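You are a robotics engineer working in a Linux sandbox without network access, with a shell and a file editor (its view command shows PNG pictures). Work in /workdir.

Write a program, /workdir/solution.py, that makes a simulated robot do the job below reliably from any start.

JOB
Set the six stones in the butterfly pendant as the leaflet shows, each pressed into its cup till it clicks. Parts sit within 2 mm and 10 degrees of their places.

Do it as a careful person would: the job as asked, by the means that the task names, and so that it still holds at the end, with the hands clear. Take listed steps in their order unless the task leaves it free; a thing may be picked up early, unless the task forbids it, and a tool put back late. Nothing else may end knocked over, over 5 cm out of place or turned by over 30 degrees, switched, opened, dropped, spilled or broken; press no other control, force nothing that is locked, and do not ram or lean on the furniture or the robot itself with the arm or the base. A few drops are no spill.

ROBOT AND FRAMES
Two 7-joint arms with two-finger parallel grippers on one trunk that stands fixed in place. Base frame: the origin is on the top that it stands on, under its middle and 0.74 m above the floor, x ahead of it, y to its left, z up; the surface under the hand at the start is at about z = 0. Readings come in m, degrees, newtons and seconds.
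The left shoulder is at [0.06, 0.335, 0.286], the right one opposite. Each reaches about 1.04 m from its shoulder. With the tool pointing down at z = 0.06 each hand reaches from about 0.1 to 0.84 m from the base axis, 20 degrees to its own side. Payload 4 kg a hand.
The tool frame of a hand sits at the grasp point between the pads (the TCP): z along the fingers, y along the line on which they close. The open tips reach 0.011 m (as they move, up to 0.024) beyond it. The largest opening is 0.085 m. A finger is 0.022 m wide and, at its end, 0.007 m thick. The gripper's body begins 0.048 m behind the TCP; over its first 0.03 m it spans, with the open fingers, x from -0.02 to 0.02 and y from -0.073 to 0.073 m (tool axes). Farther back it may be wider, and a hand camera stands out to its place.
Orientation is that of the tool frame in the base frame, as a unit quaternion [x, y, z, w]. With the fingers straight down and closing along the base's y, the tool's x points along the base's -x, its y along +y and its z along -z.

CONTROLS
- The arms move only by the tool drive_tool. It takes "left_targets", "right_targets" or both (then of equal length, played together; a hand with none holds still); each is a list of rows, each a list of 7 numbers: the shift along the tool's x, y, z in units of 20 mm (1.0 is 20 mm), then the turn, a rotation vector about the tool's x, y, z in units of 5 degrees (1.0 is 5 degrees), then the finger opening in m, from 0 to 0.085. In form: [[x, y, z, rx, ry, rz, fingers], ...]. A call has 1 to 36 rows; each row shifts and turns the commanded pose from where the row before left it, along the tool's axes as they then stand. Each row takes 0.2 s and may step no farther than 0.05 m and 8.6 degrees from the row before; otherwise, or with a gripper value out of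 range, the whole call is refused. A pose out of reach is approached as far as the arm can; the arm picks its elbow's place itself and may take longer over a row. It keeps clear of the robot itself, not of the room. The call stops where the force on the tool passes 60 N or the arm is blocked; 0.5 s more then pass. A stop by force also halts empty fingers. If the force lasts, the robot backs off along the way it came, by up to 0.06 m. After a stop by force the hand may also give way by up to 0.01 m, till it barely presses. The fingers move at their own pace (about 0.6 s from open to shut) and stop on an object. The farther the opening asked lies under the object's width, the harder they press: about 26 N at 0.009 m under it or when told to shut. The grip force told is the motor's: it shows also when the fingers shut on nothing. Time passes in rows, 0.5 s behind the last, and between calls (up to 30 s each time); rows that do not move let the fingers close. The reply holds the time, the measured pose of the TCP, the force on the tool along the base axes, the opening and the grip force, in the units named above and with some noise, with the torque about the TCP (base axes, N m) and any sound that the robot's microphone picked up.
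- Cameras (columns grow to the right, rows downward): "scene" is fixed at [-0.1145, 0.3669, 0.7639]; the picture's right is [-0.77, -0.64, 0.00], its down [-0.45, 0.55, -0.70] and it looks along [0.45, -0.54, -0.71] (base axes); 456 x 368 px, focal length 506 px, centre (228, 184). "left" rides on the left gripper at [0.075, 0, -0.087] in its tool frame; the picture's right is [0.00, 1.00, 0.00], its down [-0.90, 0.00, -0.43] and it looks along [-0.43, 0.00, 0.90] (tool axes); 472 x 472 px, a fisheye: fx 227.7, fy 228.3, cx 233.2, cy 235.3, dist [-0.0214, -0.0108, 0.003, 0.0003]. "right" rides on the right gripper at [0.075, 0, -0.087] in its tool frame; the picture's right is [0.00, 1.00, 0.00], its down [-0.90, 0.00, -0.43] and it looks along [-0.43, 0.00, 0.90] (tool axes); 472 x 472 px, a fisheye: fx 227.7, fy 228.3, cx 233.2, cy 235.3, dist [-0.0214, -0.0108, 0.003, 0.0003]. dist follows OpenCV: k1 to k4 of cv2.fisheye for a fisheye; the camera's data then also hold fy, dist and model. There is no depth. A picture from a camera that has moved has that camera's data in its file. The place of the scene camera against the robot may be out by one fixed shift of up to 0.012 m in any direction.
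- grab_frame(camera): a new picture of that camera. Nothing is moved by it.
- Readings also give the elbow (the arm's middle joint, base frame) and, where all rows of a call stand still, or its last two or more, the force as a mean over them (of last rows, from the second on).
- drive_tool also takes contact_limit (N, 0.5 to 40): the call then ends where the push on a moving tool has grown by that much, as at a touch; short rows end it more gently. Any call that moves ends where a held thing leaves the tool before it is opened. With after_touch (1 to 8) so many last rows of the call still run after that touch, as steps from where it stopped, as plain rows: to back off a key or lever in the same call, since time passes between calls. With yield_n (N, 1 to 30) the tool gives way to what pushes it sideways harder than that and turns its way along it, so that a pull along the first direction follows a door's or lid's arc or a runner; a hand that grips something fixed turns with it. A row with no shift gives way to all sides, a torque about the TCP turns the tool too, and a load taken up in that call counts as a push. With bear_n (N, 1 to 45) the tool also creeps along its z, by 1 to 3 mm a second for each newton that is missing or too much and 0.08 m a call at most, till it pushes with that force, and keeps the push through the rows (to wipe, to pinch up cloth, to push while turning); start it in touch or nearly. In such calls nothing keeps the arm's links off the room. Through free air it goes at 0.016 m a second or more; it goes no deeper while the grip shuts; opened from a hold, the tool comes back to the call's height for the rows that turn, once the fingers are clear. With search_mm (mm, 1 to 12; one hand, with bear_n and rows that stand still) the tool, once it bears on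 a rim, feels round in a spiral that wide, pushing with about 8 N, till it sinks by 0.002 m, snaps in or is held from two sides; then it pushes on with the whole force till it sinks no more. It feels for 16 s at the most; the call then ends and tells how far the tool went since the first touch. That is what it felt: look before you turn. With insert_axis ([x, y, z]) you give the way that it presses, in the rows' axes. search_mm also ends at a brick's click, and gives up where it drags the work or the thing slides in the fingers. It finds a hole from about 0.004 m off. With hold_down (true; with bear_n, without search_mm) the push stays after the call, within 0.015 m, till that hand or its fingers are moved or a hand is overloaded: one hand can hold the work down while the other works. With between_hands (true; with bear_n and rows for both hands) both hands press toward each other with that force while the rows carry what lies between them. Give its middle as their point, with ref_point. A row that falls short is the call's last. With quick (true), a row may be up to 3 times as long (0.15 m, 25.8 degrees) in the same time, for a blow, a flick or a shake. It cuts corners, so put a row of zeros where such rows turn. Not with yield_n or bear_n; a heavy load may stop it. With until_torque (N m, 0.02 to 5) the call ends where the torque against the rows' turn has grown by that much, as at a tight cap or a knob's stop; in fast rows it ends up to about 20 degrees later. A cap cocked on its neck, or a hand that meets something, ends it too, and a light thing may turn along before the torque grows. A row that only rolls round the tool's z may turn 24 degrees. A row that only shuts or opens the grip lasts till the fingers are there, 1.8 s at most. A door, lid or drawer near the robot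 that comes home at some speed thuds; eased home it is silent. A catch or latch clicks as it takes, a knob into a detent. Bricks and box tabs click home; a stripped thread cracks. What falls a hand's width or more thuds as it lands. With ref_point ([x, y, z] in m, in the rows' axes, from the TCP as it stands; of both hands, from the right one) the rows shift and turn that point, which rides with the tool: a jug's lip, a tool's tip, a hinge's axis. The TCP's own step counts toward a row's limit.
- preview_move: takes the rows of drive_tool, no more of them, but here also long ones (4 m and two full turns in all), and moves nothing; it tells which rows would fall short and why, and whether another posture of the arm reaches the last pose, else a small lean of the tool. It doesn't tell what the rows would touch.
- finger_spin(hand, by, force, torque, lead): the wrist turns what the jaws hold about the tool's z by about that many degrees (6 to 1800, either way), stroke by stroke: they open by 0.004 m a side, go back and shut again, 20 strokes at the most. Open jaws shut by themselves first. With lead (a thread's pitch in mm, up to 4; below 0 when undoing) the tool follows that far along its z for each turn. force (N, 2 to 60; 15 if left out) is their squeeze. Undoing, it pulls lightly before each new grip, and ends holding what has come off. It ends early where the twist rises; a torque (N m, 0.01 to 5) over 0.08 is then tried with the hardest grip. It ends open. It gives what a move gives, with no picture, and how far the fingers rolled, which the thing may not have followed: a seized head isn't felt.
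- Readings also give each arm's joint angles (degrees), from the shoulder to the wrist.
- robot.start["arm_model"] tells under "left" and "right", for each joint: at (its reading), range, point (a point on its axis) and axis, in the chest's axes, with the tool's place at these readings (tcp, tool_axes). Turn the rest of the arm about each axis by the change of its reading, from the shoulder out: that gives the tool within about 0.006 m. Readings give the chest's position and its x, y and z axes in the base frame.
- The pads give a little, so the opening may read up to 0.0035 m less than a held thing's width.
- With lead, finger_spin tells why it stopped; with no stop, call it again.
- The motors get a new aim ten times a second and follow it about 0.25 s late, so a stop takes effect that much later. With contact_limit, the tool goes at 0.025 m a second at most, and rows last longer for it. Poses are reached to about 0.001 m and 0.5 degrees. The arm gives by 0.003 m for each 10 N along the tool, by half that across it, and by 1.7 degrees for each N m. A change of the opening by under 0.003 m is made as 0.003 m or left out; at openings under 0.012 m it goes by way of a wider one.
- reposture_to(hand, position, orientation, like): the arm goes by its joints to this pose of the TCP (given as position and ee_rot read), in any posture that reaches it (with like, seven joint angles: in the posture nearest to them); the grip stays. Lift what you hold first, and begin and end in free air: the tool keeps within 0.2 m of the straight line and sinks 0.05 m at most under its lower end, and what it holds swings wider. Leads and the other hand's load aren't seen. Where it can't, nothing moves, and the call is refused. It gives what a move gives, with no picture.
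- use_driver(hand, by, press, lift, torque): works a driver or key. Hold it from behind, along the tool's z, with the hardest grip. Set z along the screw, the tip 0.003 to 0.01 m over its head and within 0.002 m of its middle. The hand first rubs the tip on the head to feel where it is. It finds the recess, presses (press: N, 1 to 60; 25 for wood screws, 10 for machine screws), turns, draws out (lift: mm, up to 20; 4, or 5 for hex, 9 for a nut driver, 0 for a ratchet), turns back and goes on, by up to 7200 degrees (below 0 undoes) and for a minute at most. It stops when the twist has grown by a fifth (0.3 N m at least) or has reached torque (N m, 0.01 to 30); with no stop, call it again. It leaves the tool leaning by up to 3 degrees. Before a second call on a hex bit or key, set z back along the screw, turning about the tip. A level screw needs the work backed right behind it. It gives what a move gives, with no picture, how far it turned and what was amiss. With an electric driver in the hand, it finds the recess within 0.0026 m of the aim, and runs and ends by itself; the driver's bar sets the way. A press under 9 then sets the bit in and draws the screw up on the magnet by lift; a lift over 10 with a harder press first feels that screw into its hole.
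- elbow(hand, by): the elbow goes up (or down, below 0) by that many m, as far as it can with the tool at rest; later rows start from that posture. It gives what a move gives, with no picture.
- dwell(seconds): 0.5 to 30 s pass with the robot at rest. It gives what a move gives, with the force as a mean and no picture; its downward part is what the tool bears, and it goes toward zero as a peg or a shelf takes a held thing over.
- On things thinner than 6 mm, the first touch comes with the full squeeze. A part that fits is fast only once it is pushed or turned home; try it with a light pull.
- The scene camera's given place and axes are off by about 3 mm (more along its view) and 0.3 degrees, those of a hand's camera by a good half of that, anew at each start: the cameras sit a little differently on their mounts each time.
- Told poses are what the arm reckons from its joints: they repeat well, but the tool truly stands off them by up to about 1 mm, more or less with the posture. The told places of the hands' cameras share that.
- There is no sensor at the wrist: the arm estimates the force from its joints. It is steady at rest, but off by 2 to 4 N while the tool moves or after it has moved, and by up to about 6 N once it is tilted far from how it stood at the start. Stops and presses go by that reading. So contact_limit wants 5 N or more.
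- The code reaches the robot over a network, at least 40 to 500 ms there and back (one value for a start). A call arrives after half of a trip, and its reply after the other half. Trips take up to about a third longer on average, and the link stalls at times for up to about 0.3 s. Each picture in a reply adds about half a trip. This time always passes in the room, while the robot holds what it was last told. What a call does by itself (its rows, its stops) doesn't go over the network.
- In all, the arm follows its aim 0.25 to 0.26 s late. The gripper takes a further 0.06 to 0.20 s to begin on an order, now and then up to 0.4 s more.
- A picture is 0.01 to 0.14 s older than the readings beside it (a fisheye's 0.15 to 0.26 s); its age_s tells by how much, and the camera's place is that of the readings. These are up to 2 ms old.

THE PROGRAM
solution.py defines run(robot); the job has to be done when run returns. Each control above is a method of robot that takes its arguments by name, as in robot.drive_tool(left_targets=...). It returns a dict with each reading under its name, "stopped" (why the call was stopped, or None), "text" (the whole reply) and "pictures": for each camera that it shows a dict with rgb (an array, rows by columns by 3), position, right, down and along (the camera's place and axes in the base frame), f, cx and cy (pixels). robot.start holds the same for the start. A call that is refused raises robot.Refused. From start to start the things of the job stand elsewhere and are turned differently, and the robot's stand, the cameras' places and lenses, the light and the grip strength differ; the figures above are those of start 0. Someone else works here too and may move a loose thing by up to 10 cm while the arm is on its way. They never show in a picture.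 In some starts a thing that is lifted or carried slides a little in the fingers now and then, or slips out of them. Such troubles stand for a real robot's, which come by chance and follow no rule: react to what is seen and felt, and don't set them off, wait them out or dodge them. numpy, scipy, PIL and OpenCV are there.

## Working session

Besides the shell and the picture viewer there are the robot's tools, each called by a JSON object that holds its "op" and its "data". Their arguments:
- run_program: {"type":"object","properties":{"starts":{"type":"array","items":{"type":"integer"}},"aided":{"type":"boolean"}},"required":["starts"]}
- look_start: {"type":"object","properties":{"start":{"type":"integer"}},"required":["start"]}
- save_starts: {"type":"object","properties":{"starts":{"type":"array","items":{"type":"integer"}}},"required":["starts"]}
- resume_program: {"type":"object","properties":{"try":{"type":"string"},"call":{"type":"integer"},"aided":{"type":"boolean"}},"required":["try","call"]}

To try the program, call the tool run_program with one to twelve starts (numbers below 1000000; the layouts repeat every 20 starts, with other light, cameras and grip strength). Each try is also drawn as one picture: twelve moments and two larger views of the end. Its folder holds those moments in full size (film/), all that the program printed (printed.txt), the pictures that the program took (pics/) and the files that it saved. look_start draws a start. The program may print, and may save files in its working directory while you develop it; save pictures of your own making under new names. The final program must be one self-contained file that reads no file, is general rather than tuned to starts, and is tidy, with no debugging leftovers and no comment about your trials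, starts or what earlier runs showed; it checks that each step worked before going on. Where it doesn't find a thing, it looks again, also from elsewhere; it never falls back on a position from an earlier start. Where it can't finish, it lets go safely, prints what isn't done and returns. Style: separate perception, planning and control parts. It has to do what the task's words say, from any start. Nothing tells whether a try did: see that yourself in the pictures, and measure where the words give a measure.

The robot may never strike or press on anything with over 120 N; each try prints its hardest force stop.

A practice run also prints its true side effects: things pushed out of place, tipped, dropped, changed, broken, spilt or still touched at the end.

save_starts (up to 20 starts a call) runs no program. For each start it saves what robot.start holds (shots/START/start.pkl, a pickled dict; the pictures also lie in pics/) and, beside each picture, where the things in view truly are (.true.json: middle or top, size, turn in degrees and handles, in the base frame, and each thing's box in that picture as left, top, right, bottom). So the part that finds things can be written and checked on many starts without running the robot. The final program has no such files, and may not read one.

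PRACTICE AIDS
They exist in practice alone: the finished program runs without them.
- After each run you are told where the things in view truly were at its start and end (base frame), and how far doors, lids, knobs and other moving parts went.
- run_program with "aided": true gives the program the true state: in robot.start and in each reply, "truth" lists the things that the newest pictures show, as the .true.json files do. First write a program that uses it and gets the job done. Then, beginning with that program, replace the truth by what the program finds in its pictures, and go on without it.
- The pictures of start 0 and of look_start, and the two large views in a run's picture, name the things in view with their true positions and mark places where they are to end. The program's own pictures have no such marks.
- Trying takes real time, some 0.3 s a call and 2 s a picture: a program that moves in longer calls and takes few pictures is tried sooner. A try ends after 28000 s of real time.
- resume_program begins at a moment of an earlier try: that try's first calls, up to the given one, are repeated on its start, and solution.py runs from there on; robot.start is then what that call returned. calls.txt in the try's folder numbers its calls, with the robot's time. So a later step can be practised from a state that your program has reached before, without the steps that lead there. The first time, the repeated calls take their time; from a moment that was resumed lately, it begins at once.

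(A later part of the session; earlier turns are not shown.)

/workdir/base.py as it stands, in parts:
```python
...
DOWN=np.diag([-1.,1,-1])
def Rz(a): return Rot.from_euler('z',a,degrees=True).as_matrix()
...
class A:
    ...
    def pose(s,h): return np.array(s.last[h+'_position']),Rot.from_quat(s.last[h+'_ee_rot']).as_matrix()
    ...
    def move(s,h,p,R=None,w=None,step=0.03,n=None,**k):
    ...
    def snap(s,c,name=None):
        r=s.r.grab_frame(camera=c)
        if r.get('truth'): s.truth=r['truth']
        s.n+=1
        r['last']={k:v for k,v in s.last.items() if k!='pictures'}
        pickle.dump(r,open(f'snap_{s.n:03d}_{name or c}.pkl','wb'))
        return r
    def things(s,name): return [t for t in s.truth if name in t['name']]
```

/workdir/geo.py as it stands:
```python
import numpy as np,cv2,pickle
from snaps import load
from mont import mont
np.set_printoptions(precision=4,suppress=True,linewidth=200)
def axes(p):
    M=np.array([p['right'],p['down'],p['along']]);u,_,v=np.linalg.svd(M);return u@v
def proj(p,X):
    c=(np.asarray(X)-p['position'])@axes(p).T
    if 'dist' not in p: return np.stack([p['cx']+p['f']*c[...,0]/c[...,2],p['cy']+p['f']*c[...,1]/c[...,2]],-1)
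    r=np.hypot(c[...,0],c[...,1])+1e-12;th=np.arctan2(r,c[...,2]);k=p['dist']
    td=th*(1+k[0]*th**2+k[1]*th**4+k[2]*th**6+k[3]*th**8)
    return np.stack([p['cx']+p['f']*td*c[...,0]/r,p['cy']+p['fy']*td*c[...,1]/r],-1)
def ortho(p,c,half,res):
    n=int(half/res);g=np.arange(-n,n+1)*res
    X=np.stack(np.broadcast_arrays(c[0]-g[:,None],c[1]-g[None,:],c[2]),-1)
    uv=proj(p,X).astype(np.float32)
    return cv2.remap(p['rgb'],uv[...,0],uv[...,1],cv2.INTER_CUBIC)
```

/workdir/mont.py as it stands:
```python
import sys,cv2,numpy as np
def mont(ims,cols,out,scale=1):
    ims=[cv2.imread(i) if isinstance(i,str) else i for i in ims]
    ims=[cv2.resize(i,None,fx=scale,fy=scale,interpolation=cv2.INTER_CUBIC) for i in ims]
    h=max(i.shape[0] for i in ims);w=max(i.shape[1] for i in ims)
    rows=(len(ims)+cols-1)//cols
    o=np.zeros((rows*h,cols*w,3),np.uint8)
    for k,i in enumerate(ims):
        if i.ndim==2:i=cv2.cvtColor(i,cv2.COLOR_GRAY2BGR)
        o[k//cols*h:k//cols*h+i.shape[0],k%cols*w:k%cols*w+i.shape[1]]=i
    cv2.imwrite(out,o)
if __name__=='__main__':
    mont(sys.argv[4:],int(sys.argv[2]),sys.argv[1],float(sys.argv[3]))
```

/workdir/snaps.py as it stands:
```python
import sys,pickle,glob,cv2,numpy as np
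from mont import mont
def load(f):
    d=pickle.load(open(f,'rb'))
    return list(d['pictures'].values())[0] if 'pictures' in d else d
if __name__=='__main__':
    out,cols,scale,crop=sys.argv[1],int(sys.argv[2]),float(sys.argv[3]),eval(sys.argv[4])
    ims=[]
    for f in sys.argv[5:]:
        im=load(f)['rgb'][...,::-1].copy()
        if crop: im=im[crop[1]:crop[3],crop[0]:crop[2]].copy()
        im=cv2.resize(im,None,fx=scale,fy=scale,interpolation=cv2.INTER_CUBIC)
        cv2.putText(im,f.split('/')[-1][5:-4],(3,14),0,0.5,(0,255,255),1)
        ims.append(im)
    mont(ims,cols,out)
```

```bash
cd /workdir; cut -c1-130 runs/005_start3/printed.txt | head -66; tail -2 runs/005_start3/printed.txt | cut -c1-1200
```

```text
move left [0.3 0.3 0.3] err [ 0.6  0.  -0.3] [-0.1 -0.1  0. ] w 0.085 0.0 F [-0.3, -2.9, 2.0] t 2.6
move right [ 0.28  -0.015  0.2  ] err [-0.7 -0.5  0.1] [-0.1  0.   0.1] w 0.085 0.1 F [-0.7, -2.7, 0.1] t 5.2
   dwell err [-0.5 -1.   0.4] [0. 0. 0.] F [-0.6, -2.4, 0.2] []
move right [ 0.3   -0.015  0.12 ] err [-0.9 -0.6  0.4] [-0.1  0.1  0. ] w 0.085 0.1 F [0.1, -0.6, 0.3] t 8.6
   dwell err [-0.8 -0.5  0.3] [0. 0. 0.] F [-0.5, -0.9, 0.5] []
   dwell err [-0.8 -0.5  0.3] [0. 0. 0.] F [-0.4, -1.1, 0.4] []
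move right [ 0.31  -0.015  0.07 ] err [-0.6 -0.7 -0.5] [-0.1  0.1  0.1] w 0.085 0.0 F [-0.8, -0.8, -0.4] t 13.2
   dwell err [-0.9 -0.7  0. ] [0.  0.  0.1] F [-0.9, -0.7, -0.6] []
   dwell err [-0.9 -0.8  0. ] [0. 0. 0.] F [-0.8, -0.7, -0.5] []
move right [ 0.29  -0.015  0.06 ] err [-0.9 -1.2  0.4] [-0.1  0.   0. ] w 0.085 0.0 F [0.0, 0.9, -0.9] t 17.6
   dwell err [-0.7 -0.8  0.6] [0. 0. 0.] F [0.6, 0.8, -1.3] []
   dwell err [-0.7 -0.8  0.6] [0. 0. 0.] F [0.4, 0.8, -1.2] []
move right [ 0.31  -0.015  0.065] err [-0.7 -0.5  0. ] [ 0.1 -0.1 -0.1] w 0.085 0.0 F [0.4, -1.7, -0.8] t 22.1
   dwell err [-1.  -0.7 -0.1] [ 0.1 -0.1 -0.1] F [0.4, -1.5, -0.8] []
   dwell err [-1.  -0.6  0. ] [ 0.1 -0.1 -0.1] F [0.2, -1.6, -0.6] []
move right [0.303  0.0043 0.07  ] err [-1.  -1.2  0.9] [0.2 0.2 0.1] w 0.085 0.0 F [1.0, -0.3, 0.5] t 27.6
   dwell err [-0.9 -1.1  0.9] [ 0.2  0.1 -0. ] F [1.1, -0.5, 0.6] []
   dwell err [-0.9 -1.1  0.8] [ 0.2  0.1 -0. ] F [0.9, -0.6, 0.4] []
move right [0.2852 0.0145 0.07  ] err [-0.9 -0.4  0.3] [-0.2  0.1  0. ] w 0.085 0.0 F [0.3, -1.8, -0.5] t 32.8
   dwell err [-1.  -0.5  0.6] [-0.2  0.  -0.1] F [0.3, -1.9, 0.5] []
   dwell err [-1.  -0.5  0.6] [-0.2  0.  -0.1] F [0.3, -1.7, 0.6] []
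move right [0.2852 0.0145 0.12  ] err [-0.6 -0.7  0.8] [-0.  -0.2 -0.1] w 0.085 0.0 F [-1.5, -1.5, -1.0] t 37.3
   dwell err [-1.1 -0.5  0.7] [-0.2  0.  -0.1] F [-0.9, -1.4, -1.2] []
   dwell err [-1.  -0.5  0.7] [-0.2  0.  -0.1] F [-1.1, -1.5, -1.1] []
move right [ 0.303  -0.0343  0.07  ] err [-0.5 -0.7  0.7] [-0.1  0.3  0.1] w 0.085 0.1 F [1.1, -0.8, -1.4] t 44.5
   dwell err [-0.2 -1.   0.8] [-0.1  0.1  0.2] F [0.6, -0.6, -1.3] []
   dwell err [-0.2 -1.   0.8] [-0.1  0.3  0.2] F [0.6, -0.6, -1.4] []
move right [ 0.2852 -0.0445  0.07  ] err [-0.3 -0.7  1. ] [ 0.2  0.1 -0.2] w 0.085 0.1 F [-0.1, -1.2, -2.3] t 49.7
   dwell err [-0.3 -0.8  0.9] [ 0.1  0.1 -0. ] F [-0.1, -1.2, -2.1] []
   dwell err [-0.2 -0.8  0.9] [ 0.1  0.1 -0. ] F [-0.3, -1.2, -1.9] []
move right [ 0.2852 -0.0445  0.12  ] err [-0.7 -0.2  1.4] [ 0.2  0.  -0. ] w 0.085 0.1 F [-0.9, -1.6, -2.0] t 54.3
   dwell err [-0.8 -0.5  0.8] [ 0.1  0.1 -0. ] F [-0.7, -2.0, -1.7] []
   dwell err [-0.8 -0.5  0.8] [ 0.1  0.1 -0. ] F [-0.8, -2.0, -1.8] []
move right [ 0.28  -0.015  0.09 ] err [-0.1 -0.8  0.4] [0.  0.3 0.1] w 0.085 0.1 F [-1.0, -0.8, -0.4] t 60.6
   dwell err [-0.3 -0.7  0.6] [-0.1  0.2  0. ] F [-0.9, -0.5, -0.3] []
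   dwell err [-0.4 -0.7  0.5] [-0.1  0.2  0. ] F [-1.0, -0.8, -0.3] []
move right [ 0.28  -0.015  0.08 ] err [-0.1  0.   0.9] [-0.1  0.1 -0.1] w 0.085 0.1 F [-0.8, -1.2, 0.2] t 65.6
move right [ 0.281 -0.015  0.08 ] err [-0.5 -0.8  0.8] [-0.1  0.1  0. ] w 0.085 0.0 F [-0.8, -1.7, -1.4] t 66.7
   dwell err [-0.5 -0.8  0.8] [-0.1  0.1 -0.1] F [-0.8, -1.7, -1.3] []
move right [ 0.2805 -0.015   0.08  ] err [ 0.  -0.8  0.8] [-0.1  0.1 -0.1] w 0.085 0.1 F [-0.6, -1.6, -1.1] t 69.1
   dwell err [ 0.  -0.8  0.8] [-0.1  0.1 -0.1] F [-0.7, -1.6, -1.4] []
move right [ 0.2795 -0.015   0.08  ] err [-0.6 -0.6  0.8] [-0.1  0.1 -0.1] w 0.085 0.1 F [0.3, -2.0, -0.2] t 71.6
   dwell err [-0.5 -0.6  0.9] [-0.1  0.1 -0.1] F [0.6, -2.2, 0.0] []
move right [ 0.28  -0.015  0.08 ] err [-1.  -0.6  0.9] [-0.1  0.1 -0.1] w 0.085 0.1 F [0.6, -2.1, -0.2] t 74.0
   dwell err [-1.  -0.6  0.9] [-0.1  0.1 -0.1] F [0.6, -2.0, -0.3] []
move right [ 0.28   -0.0145  0.08  ] err [-0.3 -0.6  1. ] [-0.1  0.1 -0.1] w 0.085 0.1 F [-0.3, -1.7, -0.3] t 76.4
   dwell err [-0.4 -0.7  1. ] [-0.1  0.1 -0.1] F [-0.4, -1.8, -0.5] []
move right [ 0.28  -0.014  0.08 ] err [-0.4 -1.2  0.9] [-0.1  0.1 -0.1] w 0.085 0.1 F [-0.5, -1.8, -0.4] t 78.9
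   dwell err [-0.4 -1.2  0.9] [-0.1  0.1 -0.1] F [-0.4, -1.7, -0.4] []
move right [ 0.28  -0.015  0.08 ] err [-0.4 -0.2  1. ] [-0.1  0.1 -0.1] w 0.085 0.2 F [-0.2, -1.8, -0.5] t 81.3
   dwell err [-0.4 -0.2  0.9] [-0.1  0.1 -0.1] F [-0.4, -1.6, -0.6] []
move right [ 0.28  -0.015  0.08 ] err [-0.4 -0.2  0.9] [-0.1  0.1 -0.1] w 0.085 0.1 F [-0.5, -1.7, -0.4] t 83.8
   dwell err [-0.4 -0.2  1. ] [-0.1  0.1 -0.1] F [-0.5, -1.6, -0.4] []
move right [ 0.28  -0.115  0.08 ] err [-0.6 -1.2  0.6] [ 0.   0.1 -0.1] w 0.085 0.1 F [-0.8, -0.5, -1.2] t 86.8
move right [ 0.28  -0.115  0.08 ] err [-0.6 -0.7  0.4] [-0.1  0.1 -0.1] w 0.0499 0.1 F [-0.8, -0.2, -0.8] t 88.2
   dwell err [-0.6 -0.7  0.4] [-0.1  0.1 -0.1] F [-0.7, -0.1, -0.9] []
move right [ 0.28  -0.115  0.08 ] err [-0.6 -0.7  0.4] [-0.1  0.1 -0.1] w 0.03 0.0 F [-0.9, -0.3, -0.8] t 91.7
   dwell err [-0.6 -0.7  0.4] [-0.1  0.1 -0.1] F [-0.8, -0.3, -1.1] []
move right [ 0.28  -0.115  0.08 ] err [-0.6 -0.7  0.4] [-0.1  0.1 -0.1] w 0.0179 0.1 F [-0.8, -0.2, -0.9] t 94.9
   dwell err [-0.6 -0.7  0.4] [-0.1  0.1 -0.1] F [-0.8, -0.3, -1.0] []
move right [ 0.28  -0.115  0.08 ] err [-0.6 -0.7  0.4] [-0.1  0.1 -0.1] w 0.0121 0.1 F [-0.7, -0.2, -1.0] t 98.1
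   dwell err [-0.6 -0.7  0.4] [-0.1  0.1 -0.1] F [-0.9, -0.1, -1.1] []
move right [ 0.28  -0.115  0.08 ] err [-0.6 -0.7  0.3] [-0.1  0.1 -0.1] w 0.0 29.4 F [-0.8, -0.3, -1.1] t 101.3
   dwell err [-0.6 -0.8  0.3] [-0.1  0.1 -0.1] F [-0.8, -0.2, -1.2] []
move right [ 0.3 -0.3  0.3] err [-0.4 -0.7  0.7] [0.2 0.2 0.1] w 0.085 0.1 F [-0.9, 0.3, -2.8] t 106.2
move left [ 0.28  -0.015  0.2  ] err [-0.8 -0.1 -0.4] [0.1 0.  0. ] w 0.085 0.1 F [-0.5, -1.4, 1.3] t 109.6
{'stopped': None, 'text': 'left hand would fall short: row 2 (row 2: joint 4 at its end (1 is at the shoulder); short by 0.098 m and 0.0 degrees; no clear posture reaches the last pose from here; it does with the tool turned by [-21.0, 21.0, 0.0] degrees about the base axes)', 'left hand would fall short': 'row 2 (row 2: joint 4 at its end (1 is at the shoulder); short by 0.098 m and 0.0 degrees; no clear posture reaches the last pose from here; it does with the tool turned by [-21.0, 21.0, 0.0] degrees about the base axes)', 'truth': [{'name': 'purple oval stone', 'centre': [0.329, -0.182, 0.017], 'size': [0.012, 0.028, 0.011], 'yaw': -75.0, 'tilt': 0, 'foot_top_z': [0.011, 0.022]}, {'name': 'cream pearl stone', 'centre': [0.202, -0.076, 0.017], 'size': [0.012, 0.012, 0.011], 'yaw': -104.0, 'tilt': 0, 'foot_top_z': [0.011, 0.022]}, {'name': 'teal wing stone', 'centre': [0.353, -0.104, 0.017], 'size': [0.024, 0.024, 0.011], 'yaw': 137.0, 'tilt': 0, 'foot_top_z': [0.011, 0.022]}, {'name': 'teal wing stone', 'centre': [0.344, 0.077, 0.017], 'size': [0.024, 0.024, 0.011], 'yaw': 58.0, 'tilt': 0, 'foot_top_z': [0.011, 0.022]}, {'name': 'pink wing stone', 'centre': [0.211, 0.134, 0.017]
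{'stopped': None, 'text': 'every row is in reach', 'every row is in reach': '', 'truth': [{'name': 'purple oval stone', 'centre': [0.329, -0.182, 0.017], 'size': [0.012, 0.028, 0.011], 'yaw': -75.0, 'tilt': 0, 'foot_top_z': [0.011, 0.022]}, {'name': 'cream pearl stone', 'centre': [0.202, -0.076, 0.017], 'size': [0.012, 0.012, 0.011], 'yaw': -104.0, 'tilt': 0, 'foot_top_z': [0.011, 0.022]}, {'name': 'teal wing stone', 'centre': [0.353, -0.104, 0.017], 'size': [0.024, 0.024, 0.011], 'yaw': 137.0, 'tilt': 0, 'foot_top_z': [0.011, 0.022]}, {'name': 'teal wing stone', 'centre': [0.344, 0.077, 0.017], 'size': [0.024, 0.024, 0.011], 'yaw': 58.0, 'tilt': 0, 'foot_top_z': [0.011, 0.022]}, {'name': 'pink wing stone', 'centre': [0.211, 0.134, 0.017], 'size': [0.018, 0.018, 0.011], 'yaw': 139.0, 'tilt': 0, 'foot_top_z': [0.011, 0.022]}, {'name': 'pink wing stone', 'centre': [0.247, -0.222, 0.017], 'size': [0.018, 0.018, 0.011], 'yaw': -135.0, 'tilt': 0, 'foot_top_z': [0.011, 0.022]}, {'name': 'pendant leaflet', 'centre': [0.531, -0.104, 0.133], 'size': [0.42, 0.193, 0.265], 'yaw': -82.0, 'tilt': 0, 'foot_top_z': [0.0, 0.265]}, {'name': 'butterfly pendant', 'centre': [0.286, -0.015, 0.03], 'siz
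```

```bash
cd /workdir; python3 snaps.py v/a.png 5 0.8 "None" runs/005_start3/snap_00[1-9]*.pkl runs/005_start3/snap_01[0-7]*.pkl runs/005_start3/snap_02[0-2]*.pkl; python3 -c "
from geo import *
from scipy.spatial.transform import Rotation as Rot
import glob
for f in sorted(glob.glob('runs/005_start3/snap*pkl'))[::3]:
    d=pickle.load(open(f,'rb'));p=load(f);h='left' if 'left' in f else 'right'
    R=Rot.from_quat(d['last'][h+'_ee_rot']).as_matrix();t=np.array(d['last'][h+'_position'])
    print(h,R.T@(p['position']-t),(axes(p)@R).round(4).tolist(),p['f'],p['fy'],p['cx'],p['cy'],p['age_s'])
"
```

```text
right [ 0.0754  0.0012 -0.0866] [[0.0002, 1.0, 0.0008], [-0.9031, 0.0005, -0.4295], [-0.4295, -0.0006, 0.9031]] 227.7 228.3 233.2 235.3 0.186
right [ 0.0752  0.001  -0.0869] [[0.0002, 1.0, 0.0007], [-0.9031, 0.0004, -0.4294], [-0.4294, -0.0005, 0.9031]] 227.7 228.3 233.2 235.3 0.172
right [ 0.0745 -0.0006 -0.0863] [[0.0008, 1.0, -0.0], [-0.9024, 0.0007, -0.4309], [-0.4309, 0.0004, 0.9024]] 227.7 228.3 233.2 235.3 0.183
right [ 0.0769  0.0007 -0.0866] [[0.0007, 1.0, 0.0004], [-0.9029, 0.0008, -0.4298], [-0.4298, -0.0, 0.9029]] 227.7 228.3 233.2 235.3 0.178
right [ 0.0749  0.001  -0.0865] [[0.0004, 1.0, -0.0001], [-0.9028, 0.0003, -0.4301], [-0.4301, 0.0003, 0.9028]] 227.7 228.3 233.2 235.3 0.188
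right [ 0.0749  0.001  -0.0865] [[0.0004, 1.0, -0.0001], [-0.9028, 0.0003, -0.4301], [-0.4301, 0.0003, 0.9028]] 227.7 228.3 233.2 235.3 0.164
left [ 0.0739  0.     -0.0858] [[0.0002, 1.0, 0.0006], [-0.9027, 0.0005, -0.4302], [-0.4302, -0.0005, 0.9027]] 227.7 228.3 233.2 235.3 0.227
left [ 0.0748  0.0004 -0.0857] [[-0.0002, 1.0, 0.0016], [-0.9028, 0.0005, -0.4301], [-0.4301, -0.0015, 0.9028]] 227.7 228.3 233.2 235.3 0.236
left [ 0.0747 -0.0008 -0.0858] [[-0.0011, 1.0, -0.0001], [-0.9032, -0.001, -0.4291], [-0.4291, -0.0004, 0.9032]] 227.7 228.3 233.2 235.3 0.238
left [ 0.0753  0.0009 -0.0857] [[-0.0013, 1.0, 0.0007], [-0.9022, -0.0008, -0.4313], [-0.4313, -0.0012, 0.9022]] 227.7 228.3 233.2 235.3 0.243
left [ 0.074   0.0004 -0.0859] [[-0.0006, 1.0, 0.0002], [-0.9025, -0.0004, -0.4306], [-0.4306, -0.0004, 0.9025]] 227.7 228.3 233.2 235.3 0.246
left [ 0.074   0.0004 -0.0859] [[-0.0005, 1.0, 0.0002], [-0.9026, -0.0003, -0.4305], [-0.4305, -0.0004, 0.9026]] 227.7 228.3 233.2 235.3 0.245
```

View /workdir/v/a.png

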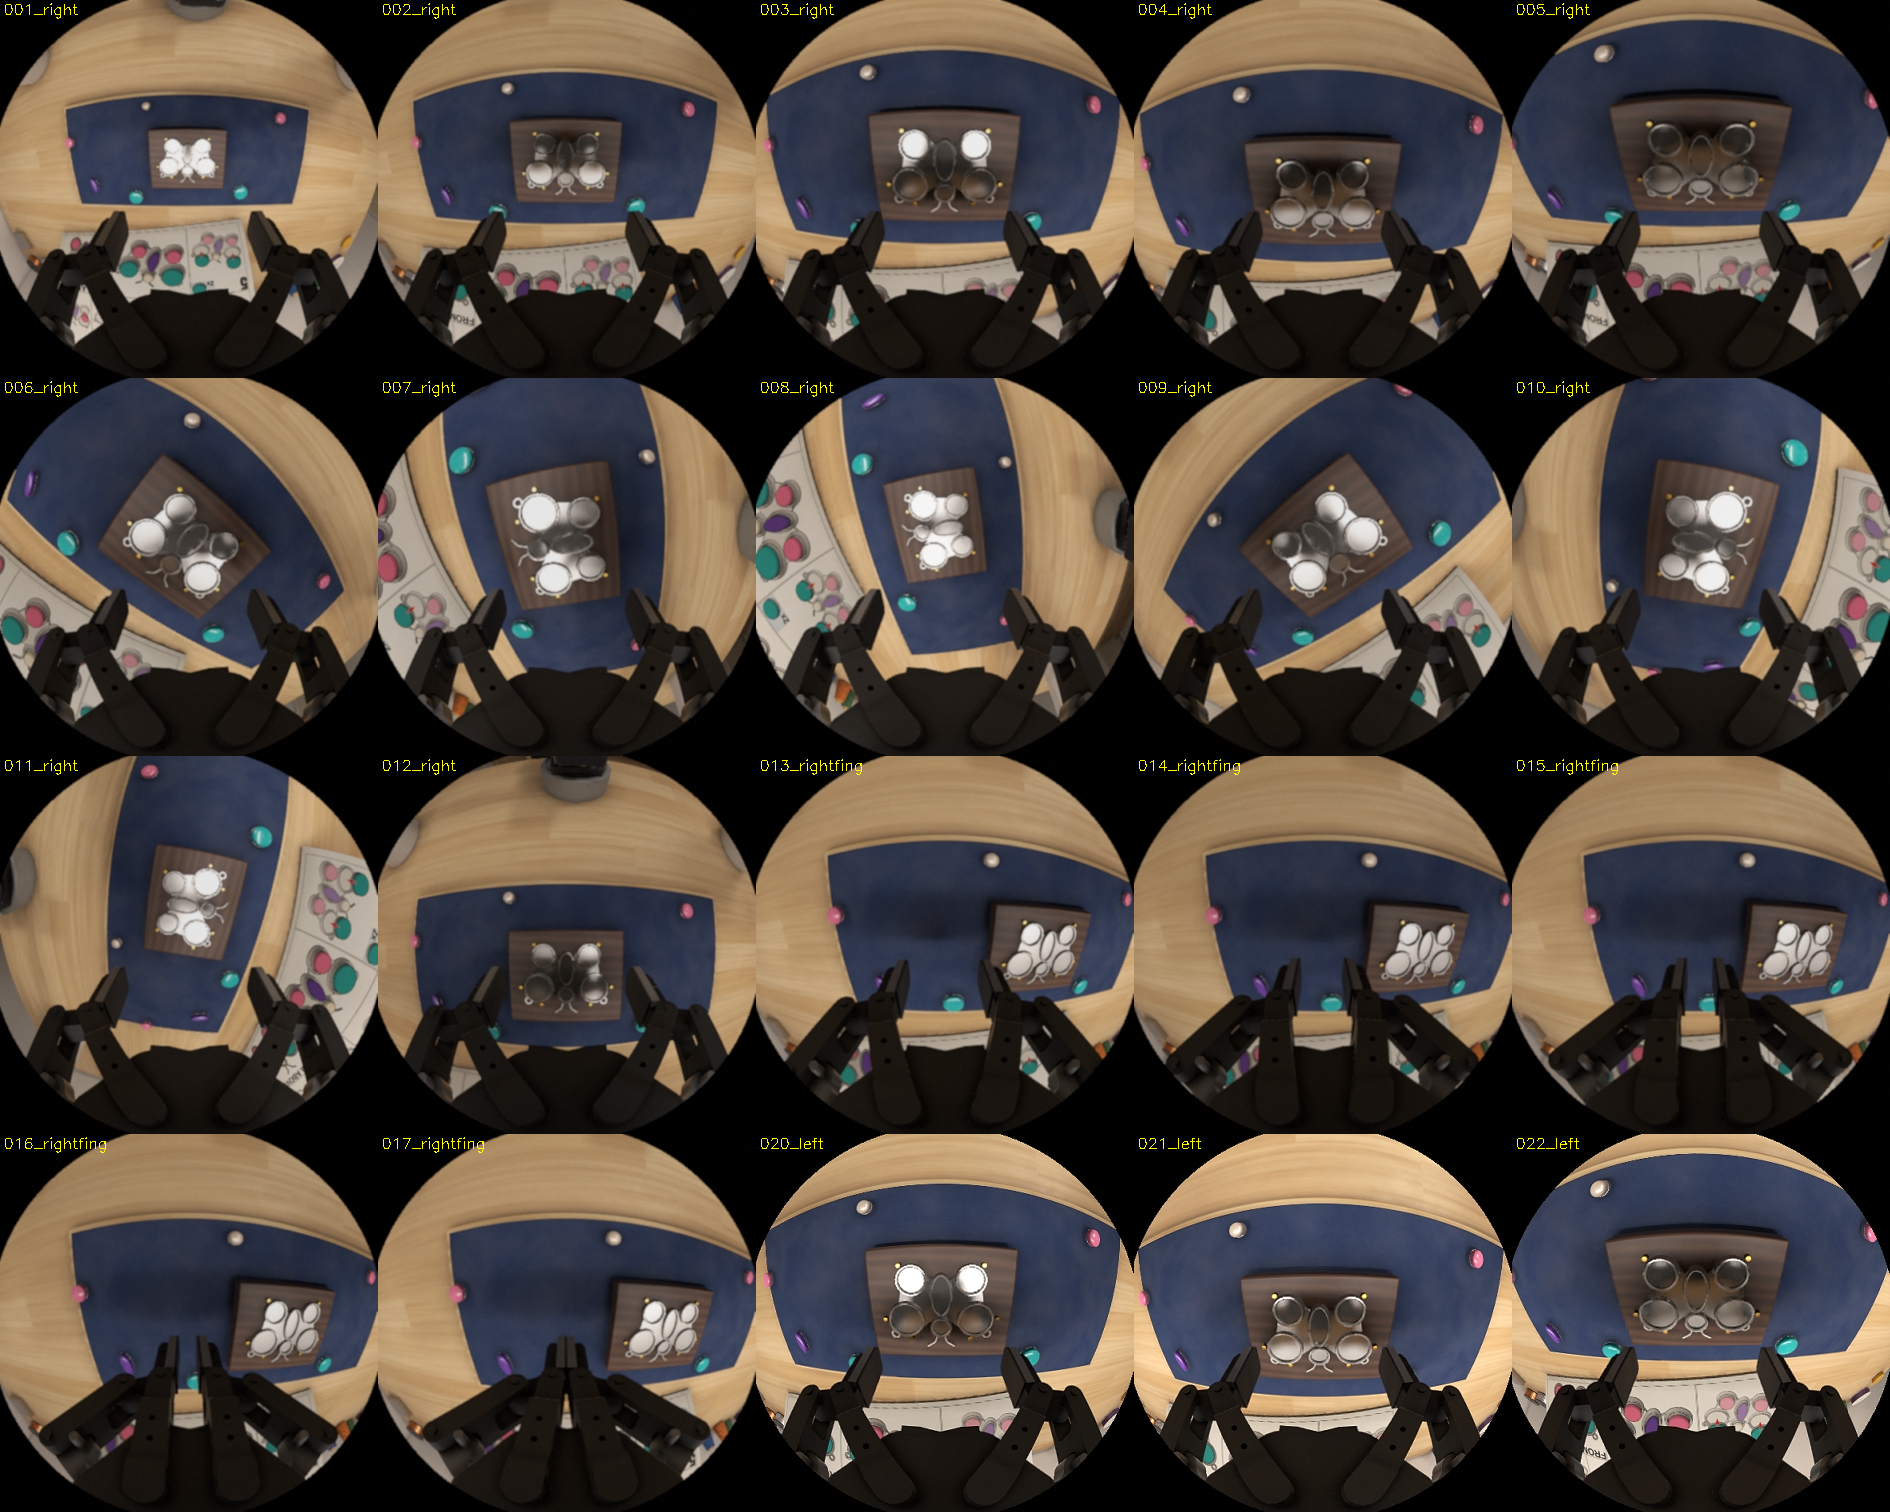

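```bash
cd /workdir; cat > ba.py <<'E'
from geo import *
from scipy.spatial.transform import Rotation as Rot
from scipy.optimize import least_squares
from scipy.ndimage import map_coordinates,gaussian_filter1d
import glob,sys
def rays(p,uv):
    x=(uv[...,0]-p['cx'])/p['f'];y=(uv[...,1]-p['cy'])/p['fy'];td=np.hypot(x,y)+1e-12;th=td.copy();k=p['dist']
    for _ in range(8): th=td/(1+k[0]*th**2+k[1]*th**4+k[2]*th**6+k[3]*th**8)
    return np.stack([np.sin(th)*x/td,np.sin(th)*y/td,np.cos(th)],-1)
def samp(im,uv): return map_coordinates(im,[uv[...,1],uv[...,0]],order=1,mode='nearest')
def edges(p,B,hx,hy,rng=0.005):
    rgb=p['rgb'].astype(float); s=rgb[...,0]-rgb[...,2]
    out=[]
    for k,(n,h,l) in enumerate((((1,0),hx,hy),((-1,0),hx,hy),((0,1),hy,hx),((0,-1),hy,hx))):
        n=np.array([*n,0.]);t=np.array([-n[1],n[0],0])
        if (p['position']-B)@n>h-0.003: continue
        d=np.arange(-rng,rng,0.0001)
        for u in np.linspace(-l+.005,l-.005,30):
            X=B+n*h+t*u+d[:,None]*n
            uv=proj(p,X)
            if uv[:,1].max()>262 and np.abs(uv[:,0]-233).min()>60: continue
            v=samp(s,uv); g=-gaussian_filter1d(v,4,order=1)
            i=g.argmax()
            if i<15 or i>len(d)-16: continue
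            a,b=v[max(0,i-20):i-12].mean(),v[i+12:i+20].mean()
            if a<3 or b>-10: continue
            w=np.clip(g[i-12:i+13],0,None); j=(w*np.arange(i-12,i+13)).sum()/w.sum()
            out.append((k,*proj(p,B+n*h+t*u+(d[0]+j*0.0001)*n)))
    return np.array(out)
if __name__=='__main__':
  B=np.array([0.28,-0.015,0.027])
  for h in('right','left'):
    V=[]
    for f in sorted(glob.glob(f'runs/005_start3/snap*{h}.pkl')):
        d=pickle.load(open(f,'rb'));p=load(f)
        R=Rot.from_quat(d['last'][h+'_ee_rot']).as_matrix();t=np.array(d['last'][h+'_position'])
        e=edges(p,B,0.045,0.055)
        V.append((p,R,t,e[:,0].astype(int),rays(p,e[:,1:])))
    N=np.array([[1,0],[-1,0],[0,1],[0,-1.]])
    A0=axes(V[0][0])@V[0][1]
    for mode in('cam','tool'):
        def res(x,per=False):
            o=[]
            for i,(p,R,t,k,r) in enumerate(V):
                dR=Rot.from_rotvec(x[3:6]/1000).as_matrix()
                if mode=='cam': c=p['position']+R@x[:3]/1000; D=r@dR.T@axes(p)
                else: c=t+R@(np.array([.075,0,-.087])+x[:3]/1000); D=r@dR.T@(axes(p) if 1 else A0@R.T)
                c=c+x[12+3*i:15+3*i]/1000
                X=c+D*((B[2]+x[8]/1000-c[2])/D[:,2])[:,None]
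                q=(X[:,:2]-B[:2])*1000-x[6:8]; a=x[9]/1000
                q=q@np.array([[np.cos(a),-np.sin(a)],[np.sin(a),np.cos(a)]])
                o.append(((q*N[k]).sum(1)-np.where(k<2,x[10],x[11]))/0.15)
            if per: return o
            return np.concatenate(o+[x[12:]/0.1,x[:3]/2,x[3:6]/3])
        x0=np.zeros(12+3*len(V));x0[10:12]=45,55
        s=least_squares(res,x0,loss='soft_l1');x=s.x
        print(h,mode,'cost',round(s.cost),'dcam',x[:6].round(2),'blk',x[6:12].round(2),'rms',np.round([0.15*np.median(np.abs(o)) for o in res(x,True)],2))
        print(x[12:].reshape(-1,3).T.round(2))
E
python3 ba.py
```

```text
right cam cost 329 dcam [-2.28 -1.   -2.18 -2.29  3.59 -0.04] blk [ 5.23  0.93 -1.61 -1.12 47.16 58.2 ] rms [0.17 0.1  0.06 0.1  0.1  0.07 0.08 0.11 0.08 0.11 0.1  0.13]
[[-0.03  0.26 -0.06  0.01 -0.19  0.15 -0.   -0.03  0.01 -0.    0.13 -0.09]
 [ 0.22  0.12 -0.38 -0.16 -0.13 -0.12 -0.    0.2   0.13 -0.01 -0.    0.01]
 [-0.09  0.08 -0.09 -0.37  0.06  0.24 -0.    0.06  0.14  0.01 -0.01 -0.39]]
right tool cost 327 dcam [-1.73 -1.09 -1.55 -1.78  3.41  0.2 ] blk [ 4.63 -0.23 -1.43 -1.41 47.08 58.1 ] rms [0.16 0.11 0.06 0.09 0.09 0.07 0.08 0.11 0.08 0.11 0.09 0.13]
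[[-0.17  0.32  0.07  0.03 -0.31  0.25  0.09 -0.12 -0.17 -0.    0.13 -0.11]
 [ 0.41  0.   -0.02 -0.18 -0.18  0.09 -0.07  0.05  0.34 -0.02 -0.05  0.01]
 [-0.14  0.09  0.08  0.08 -0.07 -0.02 -0.08  0.04  0.07  0.02  0.01 -0.2 ]]
left cam cost 121 dcam [-0.67  1.31 -0.41 -6.25 -0.67  1.15] blk [ 6.    0.14 -1.89 -2.5  46.64 57.72] rms [0.12 0.08 0.05 0.05 0.05 0.07 0.06 0.1  0.05 0.06 0.08 0.05]
[[ 0.    0.   -0.   -0.02  0.02  0.   -0.    0.   -0.01  0.05 -0.05  0.01]
 [ 0.11  0.05 -0.09  0.03 -0.07  0.15 -0.08  0.02 -0.   -0.03  0.03 -0.1 ]
 [ 0.02 -0.12  0.17  0.11 -0.04  0.06 -0.05  0.01 -0.11  0.01 -0.01 -0.  ]]
left tool cost 122 dcam [-0.56  1.19 -0.88 -6.41 -1.84  2.81] blk [ 5.07 -0.18 -0.2  -4.45 46.72 57.76] rms [0.12 0.08 0.05 0.05 0.04 0.06 0.05 0.1  0.05 0.07 0.08 0.05]
[[ 0.    0.   -0.    0.08 -0.08 -0.    0.    0.   -0.06  0.07  0.02 -0.03]
 [ 0.06  0.04 -0.05 -0.18  0.27 -0.04  0.    0.05 -0.21 -0.03  0.09 -0.02]
 [ 0.01 -0.02 -0.1   0.03  0.03 -0.02  0.    0.03  0.08  0.   -0.05 -0.  ]]
```

```bash
cd /workdir; cat > ba2.py <<'E'
from ba import *
def adjust(run,h,B,pat=None,fixdims=None):
    V=[]
    for f in sorted(glob.glob(f'runs/{run}/snap*{pat or h}.pkl')):
        d=pickle.load(open(f,'rb'));p=load(f)
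        R=Rot.from_quat(d['last'][h+'_ee_rot']).as_matrix();t=np.array(d['last'][h+'_position'])
        V.append([p,R,t,dict(p)])
    N=np.array([[1,0],[-1,0],[0,1],[0,-1.]])
    x=np.zeros(12+3*len(V));x[10:12]=47,58
    for it in range(3):
        E=[edges(v[3],B+x[6:9]/1000,x[10]/1000,x[11]/1000) for v in V]
        E=[(e[:,0].astype(int),rays(v[0],e[:,1:])) for e,v in zip(E,V)]
        def cam(x,i):
            p,R,t,_=V[i];dR=Rot.from_rotvec(x[3:6]/1000).as_matrix()
            return t+R@(np.array([.075,0,-.087])+x[:3]/1000)+x[12+3*i:15+3*i]/1000,dR.T@axes(p)
        def res(x,per=False):
            o=[]
            for i,(k,r) in enumerate(E):
                c,M=cam(x,i);D=r@M
                X=c+D*((B[2]+x[8]/1000-c[2])/D[:,2])[:,None]
                q=(X[:,:2]-B[:2])*1000-x[6:8]; a=x[9]/1000
                q=q@np.array([[np.cos(a),-np.sin(a)],[np.sin(a),np.cos(a)]])
                o.append(((q*N[k]).sum(1)-np.where(k<2,x[10],x[11]))/0.15)
            if per: return o
            return np.concatenate(o+[x[12:]/0.1,x[:3]/2,x[3:6]/3,x[8:9]/0.2])
        s=least_squares(res,x,loss='soft_l1');x=s.x
        for i,v in enumerate(V):
            c,M=cam(x,i); v[3]=dict(v[0],position=c,right=M[0],down=M[1],along=M[2])
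    print(h,'cost',round(s.cost),'dcam',x[:6].round(2),'blk',x[6:12].round(2),'rms',np.round([0.15*np.median(np.abs(o)) for o in res(x,True)],2),[len(e[0]) for e in E])
    return [v[3] for v in V],B+x[6:9]/1000
if __name__=='__main__':
    ims=[]
    for h in('right','left'):
        P,Bc=adjust('005_start3',h,np.array([0.285,-0.015,0.027]))
        pickle.dump((P,Bc),open(f'cal_{h}.pkl','wb'))
        for z in(0.0,0.006):
            O=[ortho(p,Bc+[0,0,z],0.065,0.00015).astype(np.float32) for p in P[1:]]
            ims.append(np.mean(O,0)[...,::-1].astype(np.uint8).copy())
    for o in ims:
        for i in range(-6,7):
            for j in range(-6,7):
                cv2.circle(o,(int(433+i*66.667),int(433+j*66.667)),1+(i==0 and j==0)*2,(0,255,0),-1)
    mont(ims,2,'v/a.png')
E
python3 ba2.py
```

```text
right cost 434 dcam [-1.86 -1.28 -2.89 -1.3   4.44 -0.92] blk [-0.28 -0.23 -0.11 -0.03 47.04 58.12] rms [0.18 0.11 0.07 0.09 0.09 0.08 0.07 0.09 0.09 0.1  0.11 0.12] [73, 88, 79, 63, 84, 111, 117, 119, 117, 118, 113, 74]
left cost 252 dcam [-0.65  1.19 -1.   -5.7  -1.55  3.28] blk [ 0.17 -0.15 -0.24 -4.93 46.81 57.8 ] rms [0.09 0.08 0.06 0.06 0.06 0.06 0.05 0.08 0.06 0.05 0.07 0.07] [89, 90, 79, 61, 83, 120, 117, 120, 120, 117, 120, 80]
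```

View /workdir/v/a.png

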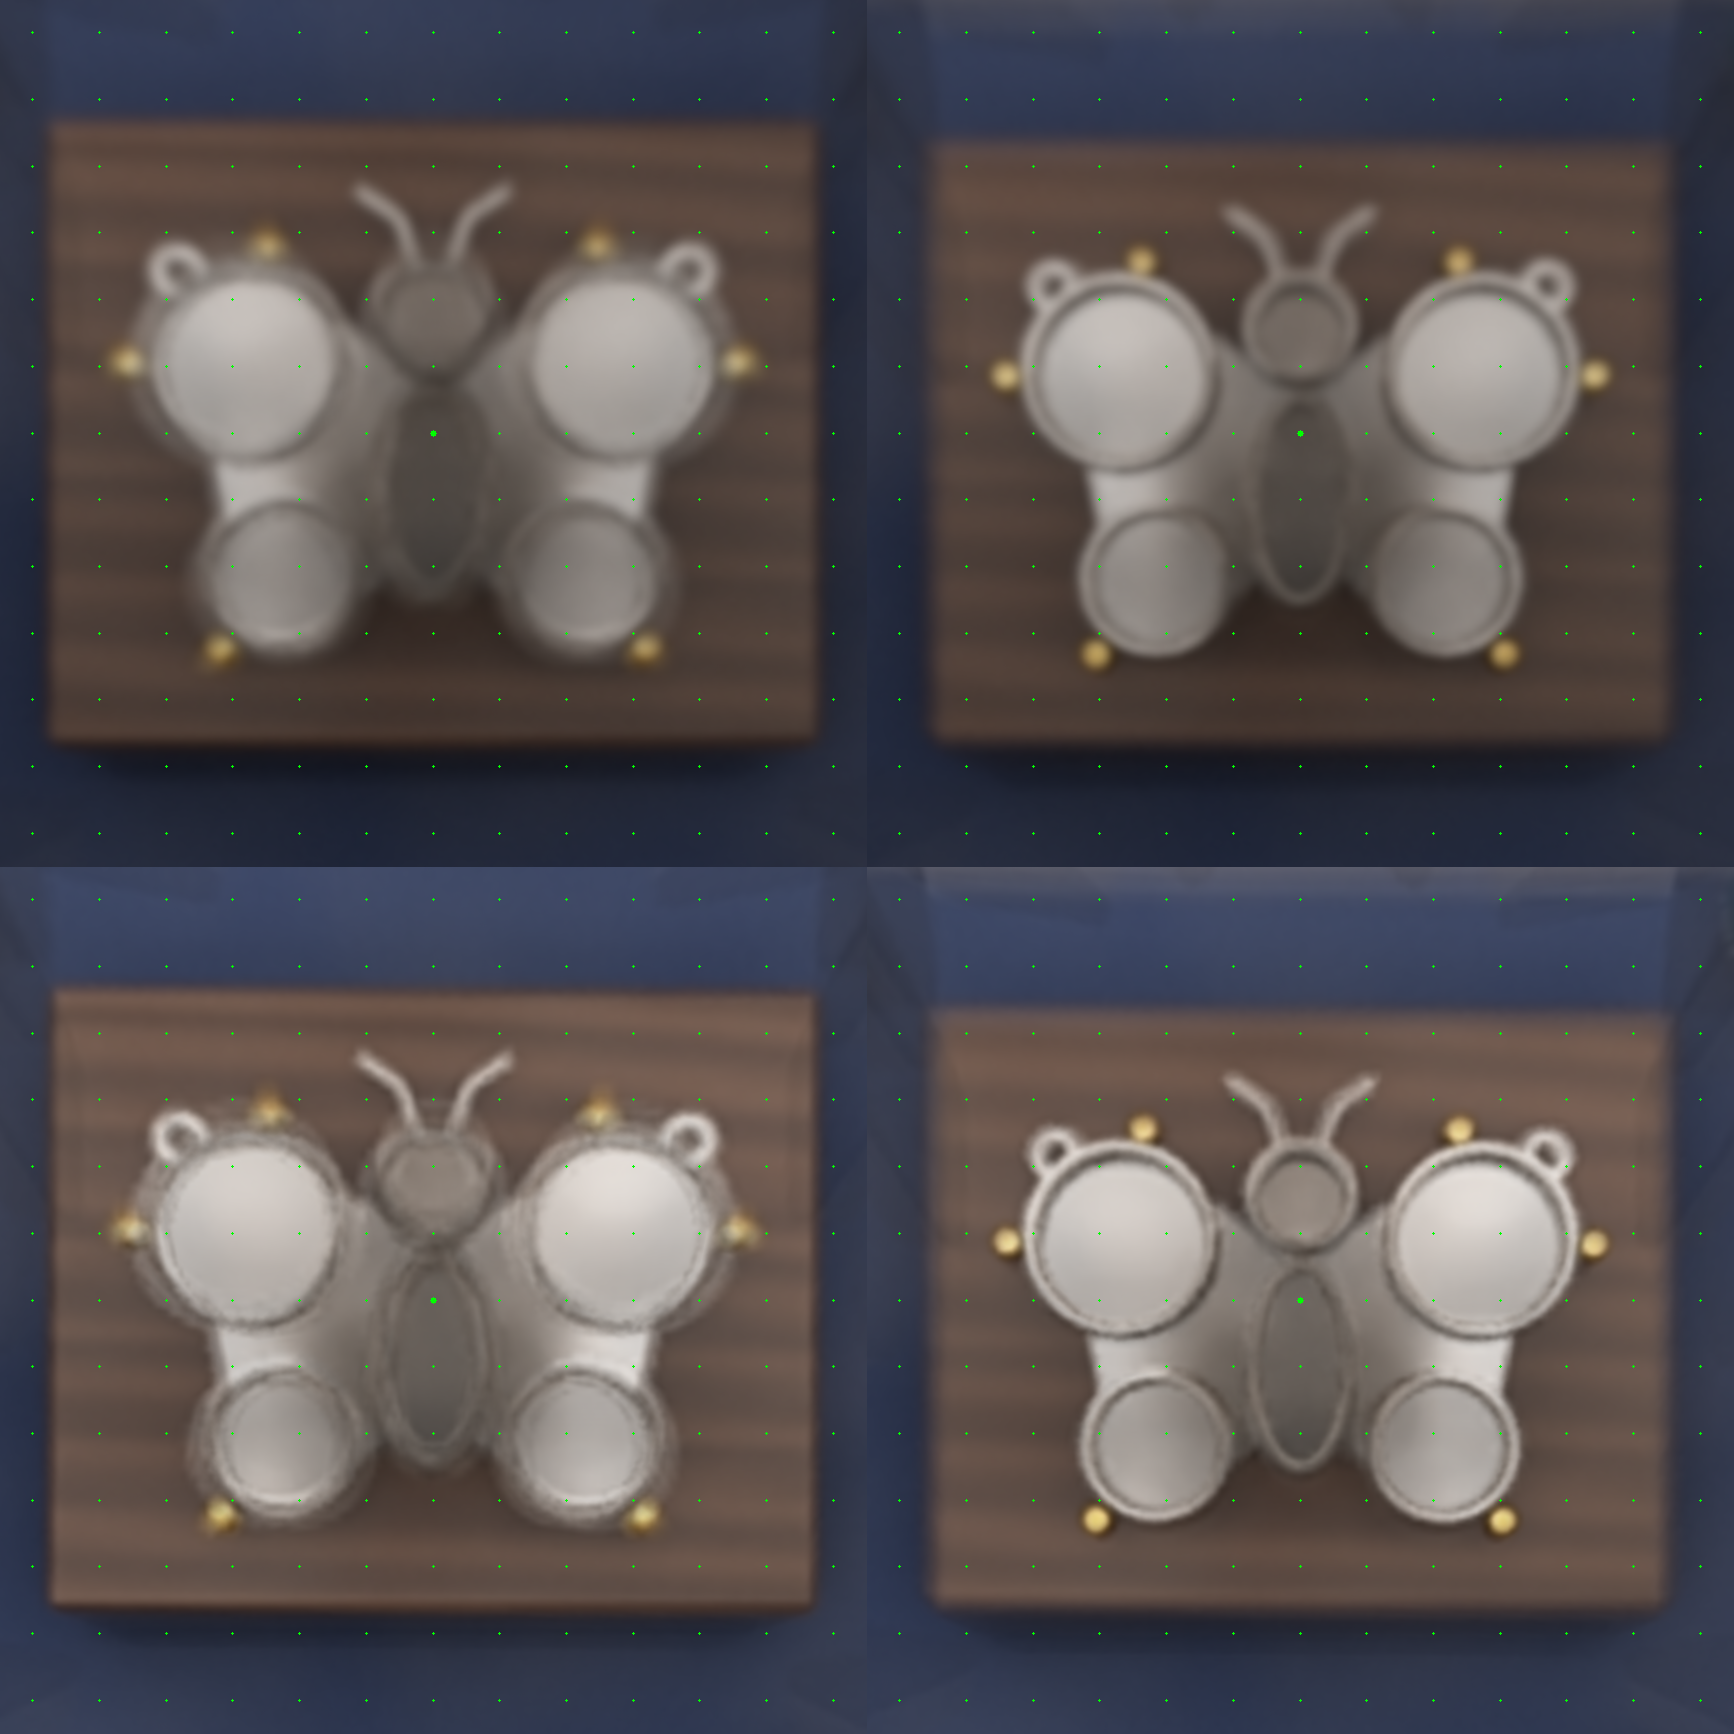

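```bash
cd /workdir; cat > ex.py <<'E'
def yawR(close_deg):
    a=(close_deg-90+90)%180-90
    return Rz(a)@DOWN
def exact(a,h,p,R):
    p=np.array(p); a.move(h,p,R)
    for i in range(3):
        e=p-a.pose(h)[0]
        if np.linalg.norm(e)<0.0004: break
        a.move(h,a.cmd[h][0]+e*0.8,R)
def run(robot):
    a=A(robot)
    h='right'
    T={}
    for c in a.truth: T.setdefault(c['name'][:4],[]).append(c)
    B=np.array([0.28,-0.015,0])
    a.move('left',[0.3,0.3,0.3],DOWN)
    for key,d,k,cup,yaw,mode in (('purp',0.012,0,(-.005,0),0,'step'),('crea',0.012,0,(.021,0),0,'step'),('pink',0.018,1,(-.017,.022),-70,'search'),('teal',0.024,0,(.0143,-.027),60,'search')):
        t=sorted(T[key],key=lambda t:t['centre'][1])[k]; c=np.array(t['centre'])
        R=yawR(t['yaw']) if key=='purp' else DOWN
        z=t['foot_top_z'][0]+0.0055+0.024
        a.move(h,[c[0],c[1],0.08],R,w=d+0.014)
        exact(a,h,[c[0],c[1],z],R)
        r=a.move(h,a.cmd[h][0],R,w=max(0,d-0.009),n=1); print('GRIP at',a.pose(h)[0])
        a.move(h,[c[0],c[1],0.09],R)
        R=Rz(yaw)@DOWN
        C=B+[*cup,0]
        if mode=='search': C+=[0.0012,0.001,0]
        a.move(h,C+[0,0,0.09],R)
        exact(a,h,C+[0,0,0.033+0.0295+0.002],R); a.snap(h,key+'over')
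        if mode=='step':
            for i in range(16):
                r=a.move(h,a.cmd[h][0]-[0,0,0.001],R,n=1); print('   z',r['right_position'])
                if r['right_force'][2]>35: break
        else:
            r=a.move(h,a.cmd[h][0]-[0,0,0.004],R,n=4,contact_limit=5); print('   z',r['right_position'])
            r=a.move(h,a.cmd[h][0],R,n=3,bear_n=25,search_mm=3); print('   z',r['right_position'])
        a.snap(h,key+'in')
        a.move(h,a.pose(h)[0],R,w=d+0.006,n=1)
        a.move(h,C+[0,0,0.09],R); a.snap(h,key+'after')
        print([ (t['name'],t['centre'],t['tilt'],t['foot_top_z']) for t in a.things(key)])
E
cat base.py ex.py > solution.py
```

```text
(no output)
```

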